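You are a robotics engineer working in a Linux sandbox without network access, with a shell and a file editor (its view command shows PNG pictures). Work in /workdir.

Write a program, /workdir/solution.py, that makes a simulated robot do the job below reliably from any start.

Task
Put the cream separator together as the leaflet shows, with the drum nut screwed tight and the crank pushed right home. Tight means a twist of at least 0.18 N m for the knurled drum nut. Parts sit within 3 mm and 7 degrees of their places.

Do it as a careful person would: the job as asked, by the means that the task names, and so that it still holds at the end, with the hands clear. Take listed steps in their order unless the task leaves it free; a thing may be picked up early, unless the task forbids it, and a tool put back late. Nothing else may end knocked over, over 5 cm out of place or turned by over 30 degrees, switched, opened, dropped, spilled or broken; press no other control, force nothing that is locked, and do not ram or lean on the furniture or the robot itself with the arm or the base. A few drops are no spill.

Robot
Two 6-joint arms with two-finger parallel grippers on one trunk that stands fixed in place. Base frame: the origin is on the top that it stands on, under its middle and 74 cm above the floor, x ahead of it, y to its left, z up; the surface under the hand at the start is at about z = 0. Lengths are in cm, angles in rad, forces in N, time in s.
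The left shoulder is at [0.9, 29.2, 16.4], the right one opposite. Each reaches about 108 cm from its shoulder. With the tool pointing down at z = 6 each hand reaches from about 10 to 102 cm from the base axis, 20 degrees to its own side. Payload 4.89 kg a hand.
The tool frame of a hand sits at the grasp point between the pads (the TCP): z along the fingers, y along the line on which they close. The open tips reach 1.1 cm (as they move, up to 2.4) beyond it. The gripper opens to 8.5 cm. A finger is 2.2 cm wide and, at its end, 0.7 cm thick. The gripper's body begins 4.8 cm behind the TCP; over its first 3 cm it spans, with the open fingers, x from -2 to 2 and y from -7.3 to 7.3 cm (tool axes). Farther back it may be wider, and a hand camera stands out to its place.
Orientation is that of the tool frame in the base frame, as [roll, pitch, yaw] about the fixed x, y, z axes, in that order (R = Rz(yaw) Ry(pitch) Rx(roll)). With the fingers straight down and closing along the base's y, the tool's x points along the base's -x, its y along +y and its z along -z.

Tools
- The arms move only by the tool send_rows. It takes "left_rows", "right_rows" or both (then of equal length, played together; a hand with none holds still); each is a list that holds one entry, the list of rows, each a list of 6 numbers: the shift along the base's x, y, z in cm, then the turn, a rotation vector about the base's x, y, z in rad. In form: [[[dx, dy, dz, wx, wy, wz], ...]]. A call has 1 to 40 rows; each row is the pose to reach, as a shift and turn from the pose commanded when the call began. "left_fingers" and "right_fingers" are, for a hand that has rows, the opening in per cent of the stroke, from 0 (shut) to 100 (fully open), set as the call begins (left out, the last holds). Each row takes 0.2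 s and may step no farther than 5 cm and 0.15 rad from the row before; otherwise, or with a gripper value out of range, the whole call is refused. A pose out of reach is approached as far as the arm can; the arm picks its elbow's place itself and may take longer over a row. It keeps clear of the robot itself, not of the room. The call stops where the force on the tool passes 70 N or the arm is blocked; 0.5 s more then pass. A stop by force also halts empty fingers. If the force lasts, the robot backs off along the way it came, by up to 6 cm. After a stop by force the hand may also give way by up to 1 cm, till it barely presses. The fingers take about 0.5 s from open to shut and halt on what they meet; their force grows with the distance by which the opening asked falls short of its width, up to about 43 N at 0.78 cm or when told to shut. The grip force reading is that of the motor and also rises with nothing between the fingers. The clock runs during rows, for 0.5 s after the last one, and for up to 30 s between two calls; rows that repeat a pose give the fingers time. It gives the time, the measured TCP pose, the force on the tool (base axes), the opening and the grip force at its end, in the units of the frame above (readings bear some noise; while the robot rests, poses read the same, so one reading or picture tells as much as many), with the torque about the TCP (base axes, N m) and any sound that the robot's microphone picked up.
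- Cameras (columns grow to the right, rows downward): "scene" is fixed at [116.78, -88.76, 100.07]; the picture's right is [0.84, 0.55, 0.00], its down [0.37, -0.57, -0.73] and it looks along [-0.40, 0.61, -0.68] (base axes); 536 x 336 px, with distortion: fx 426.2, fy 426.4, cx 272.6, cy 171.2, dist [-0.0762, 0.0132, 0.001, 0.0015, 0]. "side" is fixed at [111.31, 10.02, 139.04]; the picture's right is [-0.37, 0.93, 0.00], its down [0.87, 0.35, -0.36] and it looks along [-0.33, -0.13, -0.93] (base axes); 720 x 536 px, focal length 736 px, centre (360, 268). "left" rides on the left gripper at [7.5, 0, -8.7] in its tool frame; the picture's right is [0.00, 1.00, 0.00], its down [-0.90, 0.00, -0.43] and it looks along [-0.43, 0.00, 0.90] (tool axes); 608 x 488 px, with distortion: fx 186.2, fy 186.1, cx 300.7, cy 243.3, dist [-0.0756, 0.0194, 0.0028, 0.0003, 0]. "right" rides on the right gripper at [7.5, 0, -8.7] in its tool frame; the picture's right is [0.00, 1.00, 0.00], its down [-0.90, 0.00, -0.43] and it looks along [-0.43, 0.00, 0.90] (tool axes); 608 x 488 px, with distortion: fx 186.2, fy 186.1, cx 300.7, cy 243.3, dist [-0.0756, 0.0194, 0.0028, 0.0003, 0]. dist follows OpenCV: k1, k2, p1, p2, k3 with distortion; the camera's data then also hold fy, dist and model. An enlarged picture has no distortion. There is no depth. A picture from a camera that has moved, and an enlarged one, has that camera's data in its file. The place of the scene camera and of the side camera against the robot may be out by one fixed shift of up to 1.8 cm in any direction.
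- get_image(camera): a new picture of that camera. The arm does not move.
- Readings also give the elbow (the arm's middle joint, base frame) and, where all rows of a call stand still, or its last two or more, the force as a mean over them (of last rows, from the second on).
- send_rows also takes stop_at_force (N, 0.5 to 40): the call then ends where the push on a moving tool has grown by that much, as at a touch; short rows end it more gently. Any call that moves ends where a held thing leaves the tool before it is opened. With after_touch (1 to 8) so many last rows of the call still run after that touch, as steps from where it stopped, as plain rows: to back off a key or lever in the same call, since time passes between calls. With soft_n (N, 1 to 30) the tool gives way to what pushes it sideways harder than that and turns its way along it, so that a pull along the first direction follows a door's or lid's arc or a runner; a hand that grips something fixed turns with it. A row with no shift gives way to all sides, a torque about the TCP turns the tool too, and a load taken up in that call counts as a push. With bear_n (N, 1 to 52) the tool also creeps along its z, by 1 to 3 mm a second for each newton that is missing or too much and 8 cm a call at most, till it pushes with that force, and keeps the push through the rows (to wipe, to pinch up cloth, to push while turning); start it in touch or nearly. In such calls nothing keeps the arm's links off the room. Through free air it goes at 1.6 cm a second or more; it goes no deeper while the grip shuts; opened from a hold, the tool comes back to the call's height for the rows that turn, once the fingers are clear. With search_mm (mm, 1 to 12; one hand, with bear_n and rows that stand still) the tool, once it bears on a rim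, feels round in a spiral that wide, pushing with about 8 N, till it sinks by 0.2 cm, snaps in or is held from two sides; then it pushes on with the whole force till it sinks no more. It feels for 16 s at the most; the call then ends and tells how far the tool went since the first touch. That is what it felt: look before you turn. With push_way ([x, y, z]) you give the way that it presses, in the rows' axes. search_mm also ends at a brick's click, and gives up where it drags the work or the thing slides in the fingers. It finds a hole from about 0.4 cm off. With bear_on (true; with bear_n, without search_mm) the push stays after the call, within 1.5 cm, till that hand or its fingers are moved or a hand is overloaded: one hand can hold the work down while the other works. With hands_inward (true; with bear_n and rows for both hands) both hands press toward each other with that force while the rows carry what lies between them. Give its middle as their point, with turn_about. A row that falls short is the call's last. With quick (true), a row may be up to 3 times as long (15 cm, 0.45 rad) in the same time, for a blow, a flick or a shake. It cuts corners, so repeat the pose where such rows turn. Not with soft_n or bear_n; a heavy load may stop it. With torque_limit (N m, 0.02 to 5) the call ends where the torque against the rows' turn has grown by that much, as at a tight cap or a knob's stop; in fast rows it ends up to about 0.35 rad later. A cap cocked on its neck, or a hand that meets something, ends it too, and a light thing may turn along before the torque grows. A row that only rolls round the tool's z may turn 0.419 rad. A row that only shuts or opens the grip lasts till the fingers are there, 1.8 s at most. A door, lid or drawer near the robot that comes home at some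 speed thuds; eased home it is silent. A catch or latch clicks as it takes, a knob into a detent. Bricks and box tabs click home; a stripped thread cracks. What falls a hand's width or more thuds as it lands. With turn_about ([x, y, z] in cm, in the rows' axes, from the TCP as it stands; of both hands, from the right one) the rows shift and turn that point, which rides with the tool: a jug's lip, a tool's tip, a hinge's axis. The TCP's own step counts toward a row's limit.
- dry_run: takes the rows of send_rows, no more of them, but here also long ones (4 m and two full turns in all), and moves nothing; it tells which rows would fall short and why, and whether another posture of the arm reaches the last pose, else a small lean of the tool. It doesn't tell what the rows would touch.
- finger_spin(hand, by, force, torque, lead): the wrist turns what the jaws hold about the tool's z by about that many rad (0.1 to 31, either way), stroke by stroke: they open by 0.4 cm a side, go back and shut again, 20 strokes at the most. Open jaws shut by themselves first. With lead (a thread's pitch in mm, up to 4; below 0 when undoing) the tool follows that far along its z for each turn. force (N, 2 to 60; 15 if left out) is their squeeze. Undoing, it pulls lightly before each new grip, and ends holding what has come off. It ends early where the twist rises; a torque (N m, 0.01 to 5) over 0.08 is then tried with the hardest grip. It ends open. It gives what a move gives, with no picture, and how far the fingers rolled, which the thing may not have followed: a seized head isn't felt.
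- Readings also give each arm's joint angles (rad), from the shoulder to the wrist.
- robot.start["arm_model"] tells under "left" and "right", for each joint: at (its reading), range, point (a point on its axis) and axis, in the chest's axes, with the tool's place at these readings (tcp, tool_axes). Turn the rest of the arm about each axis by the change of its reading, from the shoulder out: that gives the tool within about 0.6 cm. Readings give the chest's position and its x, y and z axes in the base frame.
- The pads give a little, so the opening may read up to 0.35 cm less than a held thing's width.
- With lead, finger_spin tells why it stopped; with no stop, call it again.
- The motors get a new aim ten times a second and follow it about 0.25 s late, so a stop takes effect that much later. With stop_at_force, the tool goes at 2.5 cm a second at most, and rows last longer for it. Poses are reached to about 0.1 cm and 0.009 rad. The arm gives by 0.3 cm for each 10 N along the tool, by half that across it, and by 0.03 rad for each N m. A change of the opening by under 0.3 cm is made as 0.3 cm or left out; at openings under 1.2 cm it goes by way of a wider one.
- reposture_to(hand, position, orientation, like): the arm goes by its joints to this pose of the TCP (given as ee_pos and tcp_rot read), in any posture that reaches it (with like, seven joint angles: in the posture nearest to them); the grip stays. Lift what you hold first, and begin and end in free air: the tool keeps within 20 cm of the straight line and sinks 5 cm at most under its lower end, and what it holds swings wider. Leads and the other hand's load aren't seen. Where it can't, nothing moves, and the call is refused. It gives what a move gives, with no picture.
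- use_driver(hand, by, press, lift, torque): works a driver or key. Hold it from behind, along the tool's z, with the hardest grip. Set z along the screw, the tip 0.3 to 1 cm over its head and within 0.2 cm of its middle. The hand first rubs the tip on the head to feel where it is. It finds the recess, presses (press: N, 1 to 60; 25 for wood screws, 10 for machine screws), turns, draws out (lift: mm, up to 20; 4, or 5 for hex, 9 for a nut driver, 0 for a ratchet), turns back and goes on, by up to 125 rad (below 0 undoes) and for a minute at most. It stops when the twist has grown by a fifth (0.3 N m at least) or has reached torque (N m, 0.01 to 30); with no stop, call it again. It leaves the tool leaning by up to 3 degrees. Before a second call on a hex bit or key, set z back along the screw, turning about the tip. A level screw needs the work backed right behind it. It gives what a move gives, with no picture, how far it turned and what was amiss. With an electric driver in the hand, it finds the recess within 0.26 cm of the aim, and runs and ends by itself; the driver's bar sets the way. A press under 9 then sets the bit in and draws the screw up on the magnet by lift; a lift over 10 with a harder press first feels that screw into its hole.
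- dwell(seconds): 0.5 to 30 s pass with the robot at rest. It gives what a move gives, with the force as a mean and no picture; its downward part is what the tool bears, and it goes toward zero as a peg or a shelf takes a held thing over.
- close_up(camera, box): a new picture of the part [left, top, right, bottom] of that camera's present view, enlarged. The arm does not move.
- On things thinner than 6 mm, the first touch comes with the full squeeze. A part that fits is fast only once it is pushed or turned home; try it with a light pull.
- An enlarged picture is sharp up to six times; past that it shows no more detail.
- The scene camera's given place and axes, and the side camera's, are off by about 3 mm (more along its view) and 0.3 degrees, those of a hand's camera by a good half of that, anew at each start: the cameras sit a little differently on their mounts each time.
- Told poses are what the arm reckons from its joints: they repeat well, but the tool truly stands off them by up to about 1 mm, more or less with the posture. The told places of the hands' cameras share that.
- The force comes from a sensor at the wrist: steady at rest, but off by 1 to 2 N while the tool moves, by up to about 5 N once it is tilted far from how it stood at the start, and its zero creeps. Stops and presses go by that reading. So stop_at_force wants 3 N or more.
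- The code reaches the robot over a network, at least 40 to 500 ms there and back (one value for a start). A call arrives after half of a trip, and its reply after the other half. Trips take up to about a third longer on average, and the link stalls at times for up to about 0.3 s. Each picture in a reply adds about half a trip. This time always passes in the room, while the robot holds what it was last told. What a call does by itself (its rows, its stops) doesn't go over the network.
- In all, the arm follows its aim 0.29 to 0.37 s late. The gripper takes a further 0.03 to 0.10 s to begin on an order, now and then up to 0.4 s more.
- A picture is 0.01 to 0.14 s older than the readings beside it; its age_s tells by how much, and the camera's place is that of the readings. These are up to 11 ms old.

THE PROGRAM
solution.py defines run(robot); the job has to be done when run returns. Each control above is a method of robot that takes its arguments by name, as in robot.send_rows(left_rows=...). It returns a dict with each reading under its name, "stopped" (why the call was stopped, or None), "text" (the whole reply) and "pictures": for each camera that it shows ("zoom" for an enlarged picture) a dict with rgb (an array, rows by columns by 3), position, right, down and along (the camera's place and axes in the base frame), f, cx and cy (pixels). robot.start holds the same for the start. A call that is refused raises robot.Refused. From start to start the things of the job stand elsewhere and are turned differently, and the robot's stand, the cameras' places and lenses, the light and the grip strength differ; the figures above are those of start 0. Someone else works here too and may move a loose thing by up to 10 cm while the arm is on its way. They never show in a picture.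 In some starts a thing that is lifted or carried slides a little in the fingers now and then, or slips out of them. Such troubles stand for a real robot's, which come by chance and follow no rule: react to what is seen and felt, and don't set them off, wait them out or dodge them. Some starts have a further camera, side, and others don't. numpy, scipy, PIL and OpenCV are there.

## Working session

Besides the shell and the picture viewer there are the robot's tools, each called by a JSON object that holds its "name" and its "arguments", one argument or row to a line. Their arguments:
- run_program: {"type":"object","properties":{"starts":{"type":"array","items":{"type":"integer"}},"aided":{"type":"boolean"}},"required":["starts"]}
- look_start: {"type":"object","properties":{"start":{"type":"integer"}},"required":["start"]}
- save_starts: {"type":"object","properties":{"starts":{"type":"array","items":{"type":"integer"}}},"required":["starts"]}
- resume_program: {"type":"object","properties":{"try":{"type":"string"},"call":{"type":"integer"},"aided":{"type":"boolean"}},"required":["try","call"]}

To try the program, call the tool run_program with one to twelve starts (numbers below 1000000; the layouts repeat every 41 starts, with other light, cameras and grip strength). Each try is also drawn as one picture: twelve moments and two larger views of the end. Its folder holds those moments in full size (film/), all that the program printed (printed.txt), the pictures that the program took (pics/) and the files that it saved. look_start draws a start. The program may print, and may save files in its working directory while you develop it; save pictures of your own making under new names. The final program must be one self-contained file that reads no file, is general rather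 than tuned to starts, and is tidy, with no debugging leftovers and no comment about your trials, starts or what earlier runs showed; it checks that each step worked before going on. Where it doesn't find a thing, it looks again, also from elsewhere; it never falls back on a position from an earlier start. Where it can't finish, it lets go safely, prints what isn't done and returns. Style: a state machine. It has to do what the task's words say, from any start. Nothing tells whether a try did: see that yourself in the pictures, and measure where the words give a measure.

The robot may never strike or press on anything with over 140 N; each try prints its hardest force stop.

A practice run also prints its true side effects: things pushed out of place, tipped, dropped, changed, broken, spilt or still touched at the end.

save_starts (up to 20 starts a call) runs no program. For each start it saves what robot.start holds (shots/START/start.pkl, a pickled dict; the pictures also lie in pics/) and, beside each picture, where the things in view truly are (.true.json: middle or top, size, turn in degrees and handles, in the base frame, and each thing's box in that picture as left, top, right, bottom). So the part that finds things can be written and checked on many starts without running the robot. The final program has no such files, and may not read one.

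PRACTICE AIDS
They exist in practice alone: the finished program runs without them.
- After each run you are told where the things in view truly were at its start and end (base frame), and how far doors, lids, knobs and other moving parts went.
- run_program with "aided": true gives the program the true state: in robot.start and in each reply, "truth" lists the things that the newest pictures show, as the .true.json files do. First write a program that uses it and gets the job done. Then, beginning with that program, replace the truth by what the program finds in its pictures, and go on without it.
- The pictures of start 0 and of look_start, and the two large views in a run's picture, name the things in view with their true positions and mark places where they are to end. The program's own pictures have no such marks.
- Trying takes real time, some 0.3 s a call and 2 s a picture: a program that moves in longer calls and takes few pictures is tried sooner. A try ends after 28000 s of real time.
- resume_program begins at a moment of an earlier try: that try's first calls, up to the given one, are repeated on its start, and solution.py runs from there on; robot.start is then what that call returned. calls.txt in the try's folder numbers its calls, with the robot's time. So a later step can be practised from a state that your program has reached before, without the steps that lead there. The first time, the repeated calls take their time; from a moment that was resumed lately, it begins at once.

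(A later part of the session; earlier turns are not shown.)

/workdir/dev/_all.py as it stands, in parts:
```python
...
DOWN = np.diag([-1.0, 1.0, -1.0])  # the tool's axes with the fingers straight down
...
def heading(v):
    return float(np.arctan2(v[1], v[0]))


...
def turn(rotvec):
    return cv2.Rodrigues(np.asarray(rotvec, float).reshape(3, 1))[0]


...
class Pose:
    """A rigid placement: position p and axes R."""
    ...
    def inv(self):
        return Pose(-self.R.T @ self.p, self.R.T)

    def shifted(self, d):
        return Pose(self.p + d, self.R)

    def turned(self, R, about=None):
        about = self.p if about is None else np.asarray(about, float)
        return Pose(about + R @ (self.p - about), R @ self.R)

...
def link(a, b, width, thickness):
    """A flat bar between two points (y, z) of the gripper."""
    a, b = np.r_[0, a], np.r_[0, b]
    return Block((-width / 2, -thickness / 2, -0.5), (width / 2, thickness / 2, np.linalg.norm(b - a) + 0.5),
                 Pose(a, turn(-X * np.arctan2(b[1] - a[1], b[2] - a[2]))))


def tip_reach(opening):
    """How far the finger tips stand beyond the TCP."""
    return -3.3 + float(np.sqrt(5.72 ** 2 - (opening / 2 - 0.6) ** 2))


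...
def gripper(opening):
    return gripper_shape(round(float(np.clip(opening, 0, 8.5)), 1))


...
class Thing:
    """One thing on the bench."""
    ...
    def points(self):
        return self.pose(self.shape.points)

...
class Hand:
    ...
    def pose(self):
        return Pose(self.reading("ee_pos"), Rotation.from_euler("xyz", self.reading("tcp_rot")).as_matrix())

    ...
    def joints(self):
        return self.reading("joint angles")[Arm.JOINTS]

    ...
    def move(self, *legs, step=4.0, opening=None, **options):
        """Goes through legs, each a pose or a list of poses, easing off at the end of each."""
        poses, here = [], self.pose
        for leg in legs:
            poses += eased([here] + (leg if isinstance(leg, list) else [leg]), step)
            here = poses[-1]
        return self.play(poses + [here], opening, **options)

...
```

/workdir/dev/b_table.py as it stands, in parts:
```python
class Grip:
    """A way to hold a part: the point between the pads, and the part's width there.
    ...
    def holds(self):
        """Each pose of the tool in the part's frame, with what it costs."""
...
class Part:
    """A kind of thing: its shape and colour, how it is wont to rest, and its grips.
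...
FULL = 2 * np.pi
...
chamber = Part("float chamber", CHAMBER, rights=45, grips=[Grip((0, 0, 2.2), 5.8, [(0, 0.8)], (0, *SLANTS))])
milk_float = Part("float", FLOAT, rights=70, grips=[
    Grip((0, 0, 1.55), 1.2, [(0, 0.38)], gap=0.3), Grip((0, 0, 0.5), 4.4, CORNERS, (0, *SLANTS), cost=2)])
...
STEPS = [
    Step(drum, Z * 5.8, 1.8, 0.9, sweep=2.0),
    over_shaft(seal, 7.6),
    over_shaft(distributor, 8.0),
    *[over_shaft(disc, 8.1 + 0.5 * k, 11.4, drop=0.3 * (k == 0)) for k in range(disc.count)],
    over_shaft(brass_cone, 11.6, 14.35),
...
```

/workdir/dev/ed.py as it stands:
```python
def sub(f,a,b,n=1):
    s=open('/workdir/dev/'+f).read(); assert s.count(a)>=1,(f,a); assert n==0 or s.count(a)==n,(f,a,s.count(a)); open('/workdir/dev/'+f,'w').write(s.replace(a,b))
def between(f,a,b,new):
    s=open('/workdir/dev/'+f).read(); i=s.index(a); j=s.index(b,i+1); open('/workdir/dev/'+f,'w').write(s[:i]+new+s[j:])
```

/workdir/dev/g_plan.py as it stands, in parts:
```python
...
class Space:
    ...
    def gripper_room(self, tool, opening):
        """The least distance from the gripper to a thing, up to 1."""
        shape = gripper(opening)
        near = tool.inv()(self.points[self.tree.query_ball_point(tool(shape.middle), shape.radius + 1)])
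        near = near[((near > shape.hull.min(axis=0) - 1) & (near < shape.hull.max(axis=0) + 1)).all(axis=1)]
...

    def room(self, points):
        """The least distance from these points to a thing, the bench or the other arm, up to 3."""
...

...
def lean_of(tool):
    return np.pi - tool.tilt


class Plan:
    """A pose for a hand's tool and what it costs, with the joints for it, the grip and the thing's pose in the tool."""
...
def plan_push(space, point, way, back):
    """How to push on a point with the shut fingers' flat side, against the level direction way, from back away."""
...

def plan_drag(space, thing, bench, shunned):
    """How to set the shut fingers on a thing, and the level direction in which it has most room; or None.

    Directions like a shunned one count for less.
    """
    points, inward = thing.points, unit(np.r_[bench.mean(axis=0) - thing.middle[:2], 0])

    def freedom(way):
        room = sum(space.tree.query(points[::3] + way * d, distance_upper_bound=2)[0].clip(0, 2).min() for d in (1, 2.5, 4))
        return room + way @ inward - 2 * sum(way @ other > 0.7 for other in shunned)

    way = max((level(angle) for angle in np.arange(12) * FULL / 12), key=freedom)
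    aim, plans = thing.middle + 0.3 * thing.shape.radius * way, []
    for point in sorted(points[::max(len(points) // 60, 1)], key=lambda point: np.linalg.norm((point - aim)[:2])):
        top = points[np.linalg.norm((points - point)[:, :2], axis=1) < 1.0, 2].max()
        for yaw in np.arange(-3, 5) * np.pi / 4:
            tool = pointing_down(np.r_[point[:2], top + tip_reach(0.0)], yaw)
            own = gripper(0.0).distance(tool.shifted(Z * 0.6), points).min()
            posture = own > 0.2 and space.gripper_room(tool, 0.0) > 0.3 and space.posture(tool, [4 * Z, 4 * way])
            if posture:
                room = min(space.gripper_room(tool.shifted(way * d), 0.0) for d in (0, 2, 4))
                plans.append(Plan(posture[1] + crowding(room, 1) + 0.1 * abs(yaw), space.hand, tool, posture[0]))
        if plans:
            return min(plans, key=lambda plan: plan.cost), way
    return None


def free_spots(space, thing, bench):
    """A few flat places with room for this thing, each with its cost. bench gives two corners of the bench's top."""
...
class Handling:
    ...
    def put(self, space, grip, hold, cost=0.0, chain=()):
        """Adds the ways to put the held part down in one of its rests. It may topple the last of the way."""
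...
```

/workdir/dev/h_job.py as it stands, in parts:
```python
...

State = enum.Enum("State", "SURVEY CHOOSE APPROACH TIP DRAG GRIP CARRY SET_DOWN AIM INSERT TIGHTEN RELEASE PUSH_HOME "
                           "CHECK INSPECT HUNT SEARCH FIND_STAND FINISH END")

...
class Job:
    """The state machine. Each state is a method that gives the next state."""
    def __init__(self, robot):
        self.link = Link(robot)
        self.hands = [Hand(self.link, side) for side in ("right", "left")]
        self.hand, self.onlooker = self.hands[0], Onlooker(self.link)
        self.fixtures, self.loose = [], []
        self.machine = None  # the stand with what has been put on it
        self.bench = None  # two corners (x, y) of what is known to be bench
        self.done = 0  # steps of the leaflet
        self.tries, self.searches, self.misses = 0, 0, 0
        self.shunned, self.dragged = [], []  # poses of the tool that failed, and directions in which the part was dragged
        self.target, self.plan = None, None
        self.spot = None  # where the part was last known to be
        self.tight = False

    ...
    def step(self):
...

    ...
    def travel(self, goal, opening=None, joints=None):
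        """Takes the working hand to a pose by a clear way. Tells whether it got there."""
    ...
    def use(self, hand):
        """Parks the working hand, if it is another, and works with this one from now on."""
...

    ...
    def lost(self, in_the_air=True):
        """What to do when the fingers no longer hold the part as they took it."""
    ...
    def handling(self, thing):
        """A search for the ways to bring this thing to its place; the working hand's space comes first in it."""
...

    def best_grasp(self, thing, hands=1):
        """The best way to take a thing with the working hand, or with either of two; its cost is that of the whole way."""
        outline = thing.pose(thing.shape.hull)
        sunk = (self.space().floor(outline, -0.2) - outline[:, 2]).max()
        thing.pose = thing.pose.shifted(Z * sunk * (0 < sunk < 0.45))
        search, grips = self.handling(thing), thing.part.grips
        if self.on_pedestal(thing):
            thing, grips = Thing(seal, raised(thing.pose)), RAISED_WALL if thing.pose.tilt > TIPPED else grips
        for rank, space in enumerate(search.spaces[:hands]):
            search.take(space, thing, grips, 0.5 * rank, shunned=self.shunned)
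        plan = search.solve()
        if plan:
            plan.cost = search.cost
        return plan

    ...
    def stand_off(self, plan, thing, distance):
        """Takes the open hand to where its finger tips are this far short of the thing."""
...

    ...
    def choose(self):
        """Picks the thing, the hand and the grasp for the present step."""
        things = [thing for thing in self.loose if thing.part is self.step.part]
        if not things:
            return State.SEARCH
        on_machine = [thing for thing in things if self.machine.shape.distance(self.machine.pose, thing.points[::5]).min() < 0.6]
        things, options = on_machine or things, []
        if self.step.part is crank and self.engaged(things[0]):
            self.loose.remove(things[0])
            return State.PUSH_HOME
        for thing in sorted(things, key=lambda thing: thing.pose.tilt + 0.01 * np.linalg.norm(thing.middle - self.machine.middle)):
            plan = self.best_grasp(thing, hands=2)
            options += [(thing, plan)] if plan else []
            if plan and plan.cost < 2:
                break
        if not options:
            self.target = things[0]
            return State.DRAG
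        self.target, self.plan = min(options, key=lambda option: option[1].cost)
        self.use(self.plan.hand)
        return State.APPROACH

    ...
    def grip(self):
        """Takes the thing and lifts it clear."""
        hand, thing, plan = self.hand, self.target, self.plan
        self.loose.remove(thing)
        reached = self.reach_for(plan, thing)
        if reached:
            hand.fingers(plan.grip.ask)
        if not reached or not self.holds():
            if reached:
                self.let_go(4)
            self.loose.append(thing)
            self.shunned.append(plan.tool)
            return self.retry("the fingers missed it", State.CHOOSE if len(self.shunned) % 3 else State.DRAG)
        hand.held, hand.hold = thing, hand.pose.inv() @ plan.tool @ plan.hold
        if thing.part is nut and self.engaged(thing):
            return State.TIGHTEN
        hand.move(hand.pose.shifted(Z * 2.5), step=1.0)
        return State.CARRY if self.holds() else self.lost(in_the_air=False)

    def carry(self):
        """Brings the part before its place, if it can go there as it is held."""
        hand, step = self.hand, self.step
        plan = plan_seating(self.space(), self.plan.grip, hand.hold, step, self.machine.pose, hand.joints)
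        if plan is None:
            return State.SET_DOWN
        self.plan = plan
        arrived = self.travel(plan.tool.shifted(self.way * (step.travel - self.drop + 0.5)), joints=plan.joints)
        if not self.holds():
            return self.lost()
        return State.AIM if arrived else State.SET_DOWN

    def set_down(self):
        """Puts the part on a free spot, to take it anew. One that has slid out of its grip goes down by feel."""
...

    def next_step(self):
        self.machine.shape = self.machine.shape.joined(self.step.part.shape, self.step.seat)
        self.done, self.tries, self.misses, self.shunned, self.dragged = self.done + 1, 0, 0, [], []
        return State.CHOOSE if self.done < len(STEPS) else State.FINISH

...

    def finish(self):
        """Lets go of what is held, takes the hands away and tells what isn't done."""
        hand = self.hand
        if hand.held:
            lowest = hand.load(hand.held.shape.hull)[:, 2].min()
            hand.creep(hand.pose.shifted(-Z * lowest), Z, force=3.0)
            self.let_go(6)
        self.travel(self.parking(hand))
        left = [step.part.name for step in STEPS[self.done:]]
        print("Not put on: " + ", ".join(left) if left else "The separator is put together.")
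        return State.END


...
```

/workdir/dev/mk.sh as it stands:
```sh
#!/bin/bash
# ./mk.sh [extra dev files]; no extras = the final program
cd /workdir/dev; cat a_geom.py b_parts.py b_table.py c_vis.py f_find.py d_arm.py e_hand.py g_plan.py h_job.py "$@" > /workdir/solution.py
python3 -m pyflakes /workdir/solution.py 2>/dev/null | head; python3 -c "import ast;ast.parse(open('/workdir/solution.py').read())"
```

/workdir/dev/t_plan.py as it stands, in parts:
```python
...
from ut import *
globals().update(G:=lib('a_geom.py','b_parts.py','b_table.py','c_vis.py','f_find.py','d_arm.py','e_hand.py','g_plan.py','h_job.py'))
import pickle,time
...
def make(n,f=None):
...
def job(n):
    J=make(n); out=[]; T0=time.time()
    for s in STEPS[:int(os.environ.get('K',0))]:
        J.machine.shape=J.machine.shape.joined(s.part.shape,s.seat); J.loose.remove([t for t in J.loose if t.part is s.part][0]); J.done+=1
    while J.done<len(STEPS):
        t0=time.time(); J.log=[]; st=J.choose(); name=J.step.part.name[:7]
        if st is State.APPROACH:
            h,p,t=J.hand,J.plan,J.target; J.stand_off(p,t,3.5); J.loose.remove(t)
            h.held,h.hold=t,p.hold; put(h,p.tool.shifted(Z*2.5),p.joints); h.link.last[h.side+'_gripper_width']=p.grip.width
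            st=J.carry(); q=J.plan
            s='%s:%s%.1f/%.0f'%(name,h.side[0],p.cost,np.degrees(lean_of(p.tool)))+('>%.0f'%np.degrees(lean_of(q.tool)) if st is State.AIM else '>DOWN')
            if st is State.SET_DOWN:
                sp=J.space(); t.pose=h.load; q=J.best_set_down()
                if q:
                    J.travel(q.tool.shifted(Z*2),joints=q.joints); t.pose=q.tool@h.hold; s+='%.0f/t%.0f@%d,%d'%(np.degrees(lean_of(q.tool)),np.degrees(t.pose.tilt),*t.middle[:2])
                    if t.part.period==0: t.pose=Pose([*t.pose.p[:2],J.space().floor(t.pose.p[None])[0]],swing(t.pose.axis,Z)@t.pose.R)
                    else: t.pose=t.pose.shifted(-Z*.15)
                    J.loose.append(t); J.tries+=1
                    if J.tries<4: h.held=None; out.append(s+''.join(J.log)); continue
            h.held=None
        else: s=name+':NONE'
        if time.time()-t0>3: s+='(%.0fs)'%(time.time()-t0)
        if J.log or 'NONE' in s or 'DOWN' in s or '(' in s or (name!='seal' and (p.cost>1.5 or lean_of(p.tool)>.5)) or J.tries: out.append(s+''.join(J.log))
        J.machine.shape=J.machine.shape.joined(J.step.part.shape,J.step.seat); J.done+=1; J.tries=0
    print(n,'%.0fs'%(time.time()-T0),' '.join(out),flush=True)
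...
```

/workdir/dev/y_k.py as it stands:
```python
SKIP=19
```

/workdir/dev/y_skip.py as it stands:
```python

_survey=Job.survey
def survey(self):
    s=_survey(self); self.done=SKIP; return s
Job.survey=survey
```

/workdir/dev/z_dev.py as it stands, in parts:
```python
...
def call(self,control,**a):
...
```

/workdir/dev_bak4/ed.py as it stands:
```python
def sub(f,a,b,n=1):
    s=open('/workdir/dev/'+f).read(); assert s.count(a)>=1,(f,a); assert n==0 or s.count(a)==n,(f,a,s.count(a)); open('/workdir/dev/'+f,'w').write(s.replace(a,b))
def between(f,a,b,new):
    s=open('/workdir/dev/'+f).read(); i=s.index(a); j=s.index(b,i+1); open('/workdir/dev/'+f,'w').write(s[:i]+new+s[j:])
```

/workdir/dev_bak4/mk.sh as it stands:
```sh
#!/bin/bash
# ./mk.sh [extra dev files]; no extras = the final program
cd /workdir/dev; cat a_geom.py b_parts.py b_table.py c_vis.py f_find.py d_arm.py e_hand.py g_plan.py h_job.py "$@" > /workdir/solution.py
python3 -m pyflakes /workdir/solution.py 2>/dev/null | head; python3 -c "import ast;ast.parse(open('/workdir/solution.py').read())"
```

```bash
cd /workdir/dev; cat > e_fix3.py <<'EOF'
from ed import *
sub('h_job.py','''State = enum.Enum("State", "SURVEY CHOOSE APPROACH TIP DRAG GRIP CARRY SET_DOWN AIM INSERT TIGHTEN RELEASE PUSH_HOME "
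                           "CHECK INSPECT HUNT SEARCH FIND_STAND FINISH END")''','''State = enum.Enum("State", "SURVEY CHOOSE APPROACH TIP DRAG GRIP CARRY SET_DOWN AIM INSERT TIGHTEN RELEASE PUSH_HOME "
                           "CHECK INSPECT HUNT SEARCH FIND_STAND STEP_BACK POUR FINISH END")''')
sub('h_job.py','''        self.tries, self.searches, self.misses = 0, 0, 0
''','''        self.stages = []  # the machine's shape before each of them
        self.tries, self.searches, self.misses, self.pours = 0, 0, 0, 0
''')
sub('h_job.py','''    def next_step(self):
''','''    def next_step(self):
        self.stages.append(self.machine.shape)
''')
sub('h_job.py','''            self.target = things[0]
            return State.DRAG''','''            self.target = things[0]
            return State.STEP_BACK if on_machine and self.step.part is milk_float and self.pours < 3 else State.DRAG''')
sub('h_job.py','''    def best_grasp(self, thing, hands=1):''','''    def best_grasp(self, thing, hands=1, grips=None):''')
sub('h_job.py','search, grips = self.handling(thing), thing.part.grips','search, grips = self.handling(thing), grips or thing.part.grips')
sub('h_job.py','''        return State.CARRY if self.holds() else self.lost(in_the_air=False)

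    def carry''','''        if not self.holds():
            return self.lost(in_the_air=False)
        return State.POUR if plan.grip is TO_POUR else State.CARRY

    def carry''')
sub('h_job.py','''    def finish(self):''','''    def step_back(self):
        """Takes the chamber off again, where the float lies in it so that no finger fits beside it."""
        self.loose.remove(self.target)
        self.done, self.pours, self.machine.shape = self.done - 1, self.pours + 1, self.stages.pop()
        self.target = Thing(chamber, self.machine.pose @ self.step.seat)
        self.loose.append(self.target)
        self.plan = self.best_grasp(self.target, 2, [TO_POUR])
        if self.plan is None:
            return State.CHOOSE
        self.use(self.plan.hand)
        return State.GRIP

    def pour(self):
        """Rolls the held chamber over, low over a free spot, and back again."""
        hand, space = self.hand, self.space()
        plan = plan_pour(space, hand.hold, free_spots(space, Thing(chamber, hand.load), self.bench))
        if plan and self.travel(plan.tool, joints=plan.joints):
            rolls = [plan.tool @ Pose(R=turn(Z * angle)) for angle in np.linspace(0, -np.copysign(np.pi, plan.joints[5]), 13)]
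            hand.move(rolls[1:])
            self.link.call("dwell", seconds=1.0)
            hand.move([pose.shifted(Z * 4) for pose in rolls[::-1]])
        return State.CARRY if self.holds() else self.lost()

    def finish(self):''')
sub('b_table.py','''milk_float = Part(''','''TO_POUR = Grip((0, 0, 2.2), 5.8, [(0, 1.2)], (62, 70))
milk_float = Part(''')
sub('g_plan.py','''def plan_drag(''','''def plan_pour(space, hold, spots):
    """Where to roll a held thing over about the tool's axis, as low over one of these spots as can be; or None."""
    body, plans = gripper(6.0).points[::7], []
    body = np.vstack([body @ turn(Z * angle) for angle in np.arange(12) * FULL / 12])
    for (spot, cost), yaw in itertools.product(spots, np.arange(12) * FULL / 12):
        R = turn(Z * yaw) @ hold.R.T
        tool = Pose(spot + Z * (1.2 - (body @ R[2]).min()), R)
        posture = space.room(tool(body)) > 0.3 and space.posture(tool, [4 * Z])
        if posture:
            plans.append(Plan(cost + posture[1], space.hand, tool, posture[0]))
    return min(plans, key=lambda plan: plan.cost, default=None)


def plan_drag(''')
EOF
python3 e_fix3.py
cat > y_pour.py <<'EOF'

_check=Job.check
def check(self):
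    if self.step.part is milk_float and not self.pours:
        self.target=Thing(milk_float,self.machine.pose@self.step.seat); self.loose.append(self.target); return State.STEP_BACK
    return _check(self)
Job.check=check
EOF
echo "SKIP=13" > y_k.py; ./mk.sh z_dev.py y_k.py y_skip.py y_pour.py
cat > t_pour.py <<'EOF'
from t_plan import *
def job(n):
    J=make(n)
    for s in STEPS[:16]:
        J.loose.remove([t for t in J.loose if t.part is s.part][0]); J.next_step()
    J.target=[t for t in J.loose if t.part is milk_float][0]
    st=J.step_back(); h,p,t=J.hand,J.plan,J.target
    J.stand_off(p,t,1); J.loose.remove(t); h.held,h.hold=t,p.hold; put(h,p.tool.shifted(Z*2.5),p.joints); h.link.last[h.side+'_gripper_width']=p.grip.width
    sp=J.space(); q=plan_pour(sp,h.hold,free_spots(sp,Thing(chamber,h.load),J.bench))
    if q: J.travel(q.tool,joints=q.joints)
    # nut flipped
    K=make(n)
    for s in STEPS[:12]:
        K.loose.remove([t for t in K.loose if t.part is s.part][0]); K.next_step()
    t=[t for t in K.loose if t.part is nut][0]; t.pose=K.machine.pose@K.step.seat; t.pose=t.pose.turned(turn(X*np.pi),t.middle)
    s2=K.choose()
    print(n,st,h.side,round(p.cost,1),round(np.degrees(lean_of(p.tool))),q and (np.round(q.tool.p,1),round(q.cost,1)),J.log,'| nut',s2,K.plan and (round(K.plan.cost,1),round(np.degrees(lean_of(K.plan.tool)))),flush=True)
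    # push
    L=make(n)
    for s in STEPS[:19]:
        L.loose.remove([t for t in L.loose if t.part is s.part][0]); L.next_step()
    L.loose=[]; seat=L.machine.pose@L.step.seat
    print('   push',[q and (q.hand.side,round(q.cost,1),round(np.degrees(lean_of(q.tool)))) for q in [plan_push(L.space(h),seat(X*2.4),L.way,2.7) for h in L.hands]],flush=True)
Pool(2).map(job,[0,3,7,12,13,20,21,25,28,31,34,38],1)
EOF
time python3 t_pour.py
```

```text
0 State.GRIP right 3.0 62 (array([61. , -4.7,  5.6]), np.float64(1.1)) [] | nut State.APPROACH (np.float64(18.6), 70)
   push [('right', np.float64(0.9), 9), ('left', np.float64(1.5), 9)]
3 State.GRIP right 3.2 62 (array([ 35.8, -20.4,   6.4]), np.float64(1.4)) [] | nut State.APPROACH (np.float64(18.6), 55)
   push [None, ('left', np.float64(1.0), 9)]
7 State.GRIP right 3.0 62 (array([ 44.2, -15.4,   6.4]), np.float64(1.3)) [] | nut State.APPROACH (np.float64(19.2), 70)
   push [('right', np.float64(1.5), 9), ('left', np.float64(0.9), 9)]
12 State.GRIP right 2.8 62 (array([ 42.9, -31.7,   6.4]), np.float64(1.2)) [] | nut State.APPROACH (np.float64(17.7), 70)
   push [('right', np.float64(1.4), 9), ('left', np.float64(0.9), 9)]
13 State.GRIP right 2.9 62 (array([44.2, 30.8,  6.4]), np.float64(0.9)) [] | nut State.APPROACH (np.float64(17.4), 70)
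   push [('right', np.float64(1.4), 9), ('left', np.float64(0.9), 9)]
20 State.GRIP right 3.0 62 (array([ 53.1, -29.9,   6.4]), np.float64(1.1)) [] | nut State.APPROACH (np.float64(18.6), 70)
   push [('right', np.float64(1.5), 9), ('left', np.float64(0.9), 9)]
21 State.GRIP right 3.1 62 (array([ 53.4, -44.6,   6.4]), np.float64(1.2)) [] | nut State.APPROACH (np.float64(17.7), 55)
   push [('right', np.float64(1.6), 9), ('left', np.float64(0.9), 9)]
25 State.GRIP right 3.0 62 (array([ 43. , -31.1,   6.4]), np.float64(1.2)) [] | nut State.APPROACH (np.float64(17.6), 70)
   push [('right', np.float64(1.5), 9), ('left', np.float64(0.9), 9)]
28 State.GRIP right 3.1 62 (array([ 33.6, -19.4,   6.4]), np.float64(1.1)) [] | nut State.APPROACH (np.float64(18.0), 70)
   push [('right', np.float64(1.0), 9), None]
31 State.GRIP right 3.1 62 (array([44.5,  5.5,  5.6]), np.float64(1.1)) [] | nut State.APPROACH (np.float64(17.5), 70)
   push [None, None]
34 State.GRIP right 3.0 62 (array([ 44.1, -15.9,   6.4]), np.float64(1.3)) [] | nut State.APPROACH (np.float64(17.9), 70)
   push [('right', np.float64(0.9), 9), ('left', np.float64(1.0), 9)]
38 State.GRIP right 3.0 62 (array([ 44.1, -20.1,   6.4]), np.float64(1.2)) [] | nut State.APPROACH (np.float64(18.0), 55)
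   push [('right', np.float64(1.5), 9), ('left', np.float64(0.9), 9)]
real	1m29.807s
user	2m53.079s
sys	0m1.548s
```

```bash
cd /workdir/dev; cat > e_fix4.py <<'EOF'
from ed import *
between('g_plan.py','def plan_push','def plan_pour','''def plan_push(space, point, way, back):
    """How to push with the side of the shut fingers, just under a point, against the level direction way, from back away."""
    tips, plans = gripper(0.0).points[gripper(0.0).points[:, 2] > tip_reach(0.0) - 0.01], []
    for lean, aside, roll in itertools.product((0.08, 0.15, 0.3, 0.6, 0.9), (0, 0.6, -0.6, 1.2, -1.2), (1, -1)):
        tool = Pose(R=turn(Z * (heading(way) + aside)) @ turn(Y * lean) @ DOWN @ np.diag([roll, roll, 1]))
        depth = tool(tips) @ way
        tool = tool.shifted(point - Z * (0.9 if aside else 0.65) - tool(tips)[depth < depth.min() + 0.05].mean(axis=0))
        posture = space.posture(tool, [way * back, way * back + 2 * Z])
        if posture and space.gripper_room(tool.shifted(way * 0.5), 0.0) > 0.5:
            moves = 0.1 * np.abs(posture[0] - space.hand.joints).sum()
            plans.append(Plan(posture[1] + 3 * lean + 3 * abs(aside) + moves, space.hand, tool, posture[0]))
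    return min(plans, key=lambda plan: plan.cost, default=None)


''')
EOF
python3 e_fix4.py; cat > t_push.py <<'EOF'
from t_plan import *
def job(n):
    L=make(n)
    for s in STEPS[:19]:
        L.loose.remove([t for t in L.loose if t.part is s.part][0]); L.next_step()
    L.loose=[]; seat=L.machine.pose@L.step.seat
    print(n,round(np.degrees(L.machine.pose.yaw)),'push',[q and (q.hand.side,round(float(q.cost),1),round(np.degrees(lean_of(q.tool))),np.round(seat.inv()(q.tool(Z*tip_reach(0))),2).tolist(),np.round(seat.R.T@q.tool.R[:,0],1).tolist()) for q in [plan_push(L.space(h),seat(X*2.4),L.way,2.7) for h in L.hands]],flush=True)
Pool(2).map(job,[0,3,7,12,13,20,21,25,28,31,34,38],1)
EOF
python3 t_push.py
```

```text
3 25 push [None, ('left', 1.0, 9, [3.49, -0.0, -0.81], [1.0, -0.0, -0.1])]
0 -87 push [('right', 0.9, 9, [3.49, -0.0, -0.81], [1.0, -0.0, -0.1]), ('left', 1.4, 5, [3.5, 0.0, -0.74], [1.0, 0.0, -0.1])]
7 95 push [('right', 1.4, 5, [3.5, 0.0, -0.74], [1.0, 0.0, -0.1]), ('left', 0.9, 9, [3.49, 0.0, -0.81], [1.0, 0.0, -0.1])]
12 89 push [('right', 1.4, 5, [3.5, 0.0, -0.74], [1.0, 0.0, -0.1]), ('left', 0.9, 9, [3.49, 0.0, -0.81], [1.0, 0.0, -0.1])]
13 89 push [('right', 1.3, 5, [3.5, -0.0, -0.74], [1.0, -0.0, -0.1]), ('left', 0.9, 9, [3.49, 0.0, -0.81], [1.0, -0.0, -0.1])]
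20 90 push [('right', 1.4, 5, [3.5, -0.0, -0.74], [1.0, -0.0, -0.1]), ('left', 0.9, 9, [3.49, 0.0, -0.81], [1.0, -0.0, -0.1])]
25 103 push [('right', 1.4, 5, [3.5, 0.0, -0.74], [1.0, 0.0, -0.1]), ('left', 0.9, 9, [3.49, 0.0, -0.81], [1.0, 0.0, -0.1])]
21 92 push [('right', 1.4, 5, [3.5, 0.0, -0.74], [1.0, 0.0, -0.1]), ('left', 0.9, 9, [3.49, 0.0, -0.81], [1.0, 0.0, -0.1])]
31 0 push [('right', 5.9, 34, [3.38, -0.59, -1.52], [0.3, -0.8, -0.6]), None]
28 -25 push [('right', 1.0, 9, [3.49, 0.0, -0.81], [1.0, -0.0, -0.1]), ('left', 2.8, 9, [3.69, 0.04, -1.06], [0.8, 0.6, -0.1])]
34 -113 push [('right', 0.9, 9, [3.49, 0.0, -0.81], [1.0, -0.0, -0.1]), ('left', 1.0, 9, [3.49, 0.0, -0.81], [1.0, -0.0, -0.1])]
38 90 push [('right', 1.4, 5, [3.5, 0.0, -0.74], [1.0, 0.0, -0.1]), ('left', 0.9, 9, [3.49, 0.0, -0.81], [1.0, 0.0, -0.1])]
```

```bash
cd /workdir/dev; ./mk.sh z_dev.py y_k.py y_skip.py y_pour.py
```

```text
(no output)
```

{"name": "run_program", "arguments": {
  "starts": [20,31],
  "aided": true
}}

```text
start 20: the program ran to its end; ended at 1714 s after 463 calls; force stops 0; side effects: none; picture: runs/038_start20/film.png
truly, at the start (base frame, cm): separator stand middle [54.8, 6.5, 5.2], turned 90.0 degrees; drum bottom middle [31.0, -31.6, 2.0], turned -160.0 degrees; drum seal middle [44.4, -25.2, 1.9], turned 90.0 degrees; milk distributor middle [44.4, -16.8, 3.1], turned 90.0 degrees; cone disc middle [74.3, -34.7, 1.5], turned -1.0 degrees; cone disc middle [69.6, -25.2, 2.5], turned 90.0 degrees; cone disc middle [69.6, -16.8, 2.5], turned 90.0 degrees; cone disc middle [67.0, 6.4, 0.8], turned 102.0 degrees; cone disc middle [61.2, -33.6, 2.5], turned 90.0 degrees; cone disc middle [61.2, -25.2, 2.5], turned 90.0 degrees; cone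 disc middle [61.2, -16.8, 2.5], turned 90.0 degrees; brass cone middle [59.8, 22.7, 1.1], turned -86.0 degrees; drum hood middle [44.4, -8.4, 4.0], turned 90.0 degrees; milk float middle [52.8, -25.2, 1.8], turned 90.0 degrees; milk stopper middle [52.1, -39.1, 0.9], turned -103.0 degrees; separator crank middle [52.9, -8.5, 1.8], turned 90.0 degrees
truly, at the end (base frame, cm): separator stand middle [54.8, 6.5, 5.2], turned 90.0 degrees; drum bottom middle [31.0, -31.6, 2.0], turned -160.0 degrees; drum seal middle [43.5, -25.4, 1.9], turned 88.0 degrees; milk distributor middle [43.8, -17.0, 3.1], turned 88.0 degrees; cone disc middle [74.3, -35.5, 1.3], turned 11.0 degrees; cone disc middle [68.7, -26.4, 2.6], turned 71.0 degrees; cone disc middle [69.0, -17.9, 2.5], turned 88.0 degrees; cone disc middle [67.0, 6.4, 0.8], turned 102.0 degrees; cone disc middle [60.0, -34.4, 2.5], turned 88.0 degrees; cone disc middle [60.4, -26.0, 2.5], turned 89.0 degrees; cone disc middle [60.6, -17.6, 2.5], turned 88.0 degrees; brass cone middle [59.8, 22.7, 1.1], turned -86.0 degrees; drum hood middle [44.2, -8.6, 4.0], turned 88.0 degrees; milk float middle [55.1, -21.1, 1.8], turned 2.0 degrees; milk stopper middle [51.5, -39.5, 0.8], turned -91.0 degrees; separator crank middle [52.6, -9.0, 1.8], turned 88.0 degrees
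: there is no room to take it
float: no way to take it
float: there is no room to take it
float: no way to take it
float: there is no room to take it
float: no way to take it
float: there is no room to take it
float: there is no room to take it
float: no way to take it
float: there is no room to take it
float: there is no room to take it
float: there is no room to take it
float: there is no room to take it
float: no way to take it
float: there is no room to take it
float: there is no room to take it
float: put down to be taken anew
float: put down to be taken anew
float: the fingers missed it
float: no way to take it
float: there is no room to take it
Not put on: float, tank, stopper, crank

start 31: the program ran to its end; ended at 1170 s after 341 calls; force stops 0; side effects: none; picture: runs/038_start31/film.png
truly, at the start (base frame, cm): separator stand middle [62.5, 14.5, 5.2], turned 1.0 degrees; drum bottom middle [36.5, -30.7, 4.6], turned 178.0 degrees; drum seal middle [44.4, -20.2, 1.9], turned 90.0 degrees; milk distributor middle [47.3, -13.5, 3.1], turned -87.0 degrees; cone disc middle [73.2, -33.0, 1.3], turned -79.0 degrees; cone disc middle [69.6, -20.2, 2.5], turned 90.0 degrees; cone disc middle [69.6, -11.8, 2.5], turned 90.0 degrees; cone disc middle [68.1, 30.6, 1.3], turned -20.0 degrees; cone disc middle [57.5, -33.7, 1.4], turned -127.0 degrees; cone disc middle [61.2, -20.2, 2.5], turned 90.0 degrees; cone disc middle [61.2, -11.8, 2.5], turned 90.0 degrees; brass cone middle [61.2, -3.4, 2.8], turned 90.0 degrees; drum hood middle [44.4, -3.4, 4.0], turned 90.0 degrees; milk float middle [53.2, -19.0, 1.8], turned -10.0 degrees; milk stopper middle [54.7, -10.4, 1.4], turned 36.0 degrees; separator crank middle [52.9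, -3.5, 1.8], turned 90.0 degrees
truly, at the end (base frame, cm): separator stand middle [62.4, 14.5, 5.2], turned 1.0 degrees; drum bottom middle [36.5, -30.7, 4.6], turned 178.0 degrees; drum seal middle [44.4, -20.2, 1.9], turned 90.0 degrees; milk distributor middle [47.3, -13.5, 3.1], turned -87.0 degrees; cone disc middle [73.2, -33.0, 1.3], turned -80.0 degrees; cone disc middle [69.6, -20.2, 2.5], turned 90.0 degrees; cone disc middle [69.6, -11.8, 2.5], turned 90.0 degrees; cone disc middle [68.1, 30.6, 1.3], turned -20.0 degrees; cone disc middle [57.5, -33.7, 1.4], turned -127.0 degrees; cone disc middle [61.2, -20.2, 2.5], turned 90.0 degrees; cone disc middle [61.2, -11.8, 2.5], turned 90.0 degrees; brass cone middle [61.2, -3.4, 2.8], turned 90.0 degrees; drum hood middle [44.4, -3.4, 4.0], turned 90.0 degrees; milk float middle [60.4, 14.6, 18.1], turned 113.0 degrees; milk stopper middle [60.4, 14.7, 23.5], turned 175.0 degrees; separator crank middle [72.1, 14.6, 4.9], turned 1.0 degrees
float chamber: put down to be taken anew
float: put down to be taken anew
stopper: there is no room to take it
crank: put down to be taken anew
crank: put down to be taken anew
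crank: put down to be taken anew
The separator is put together.
```

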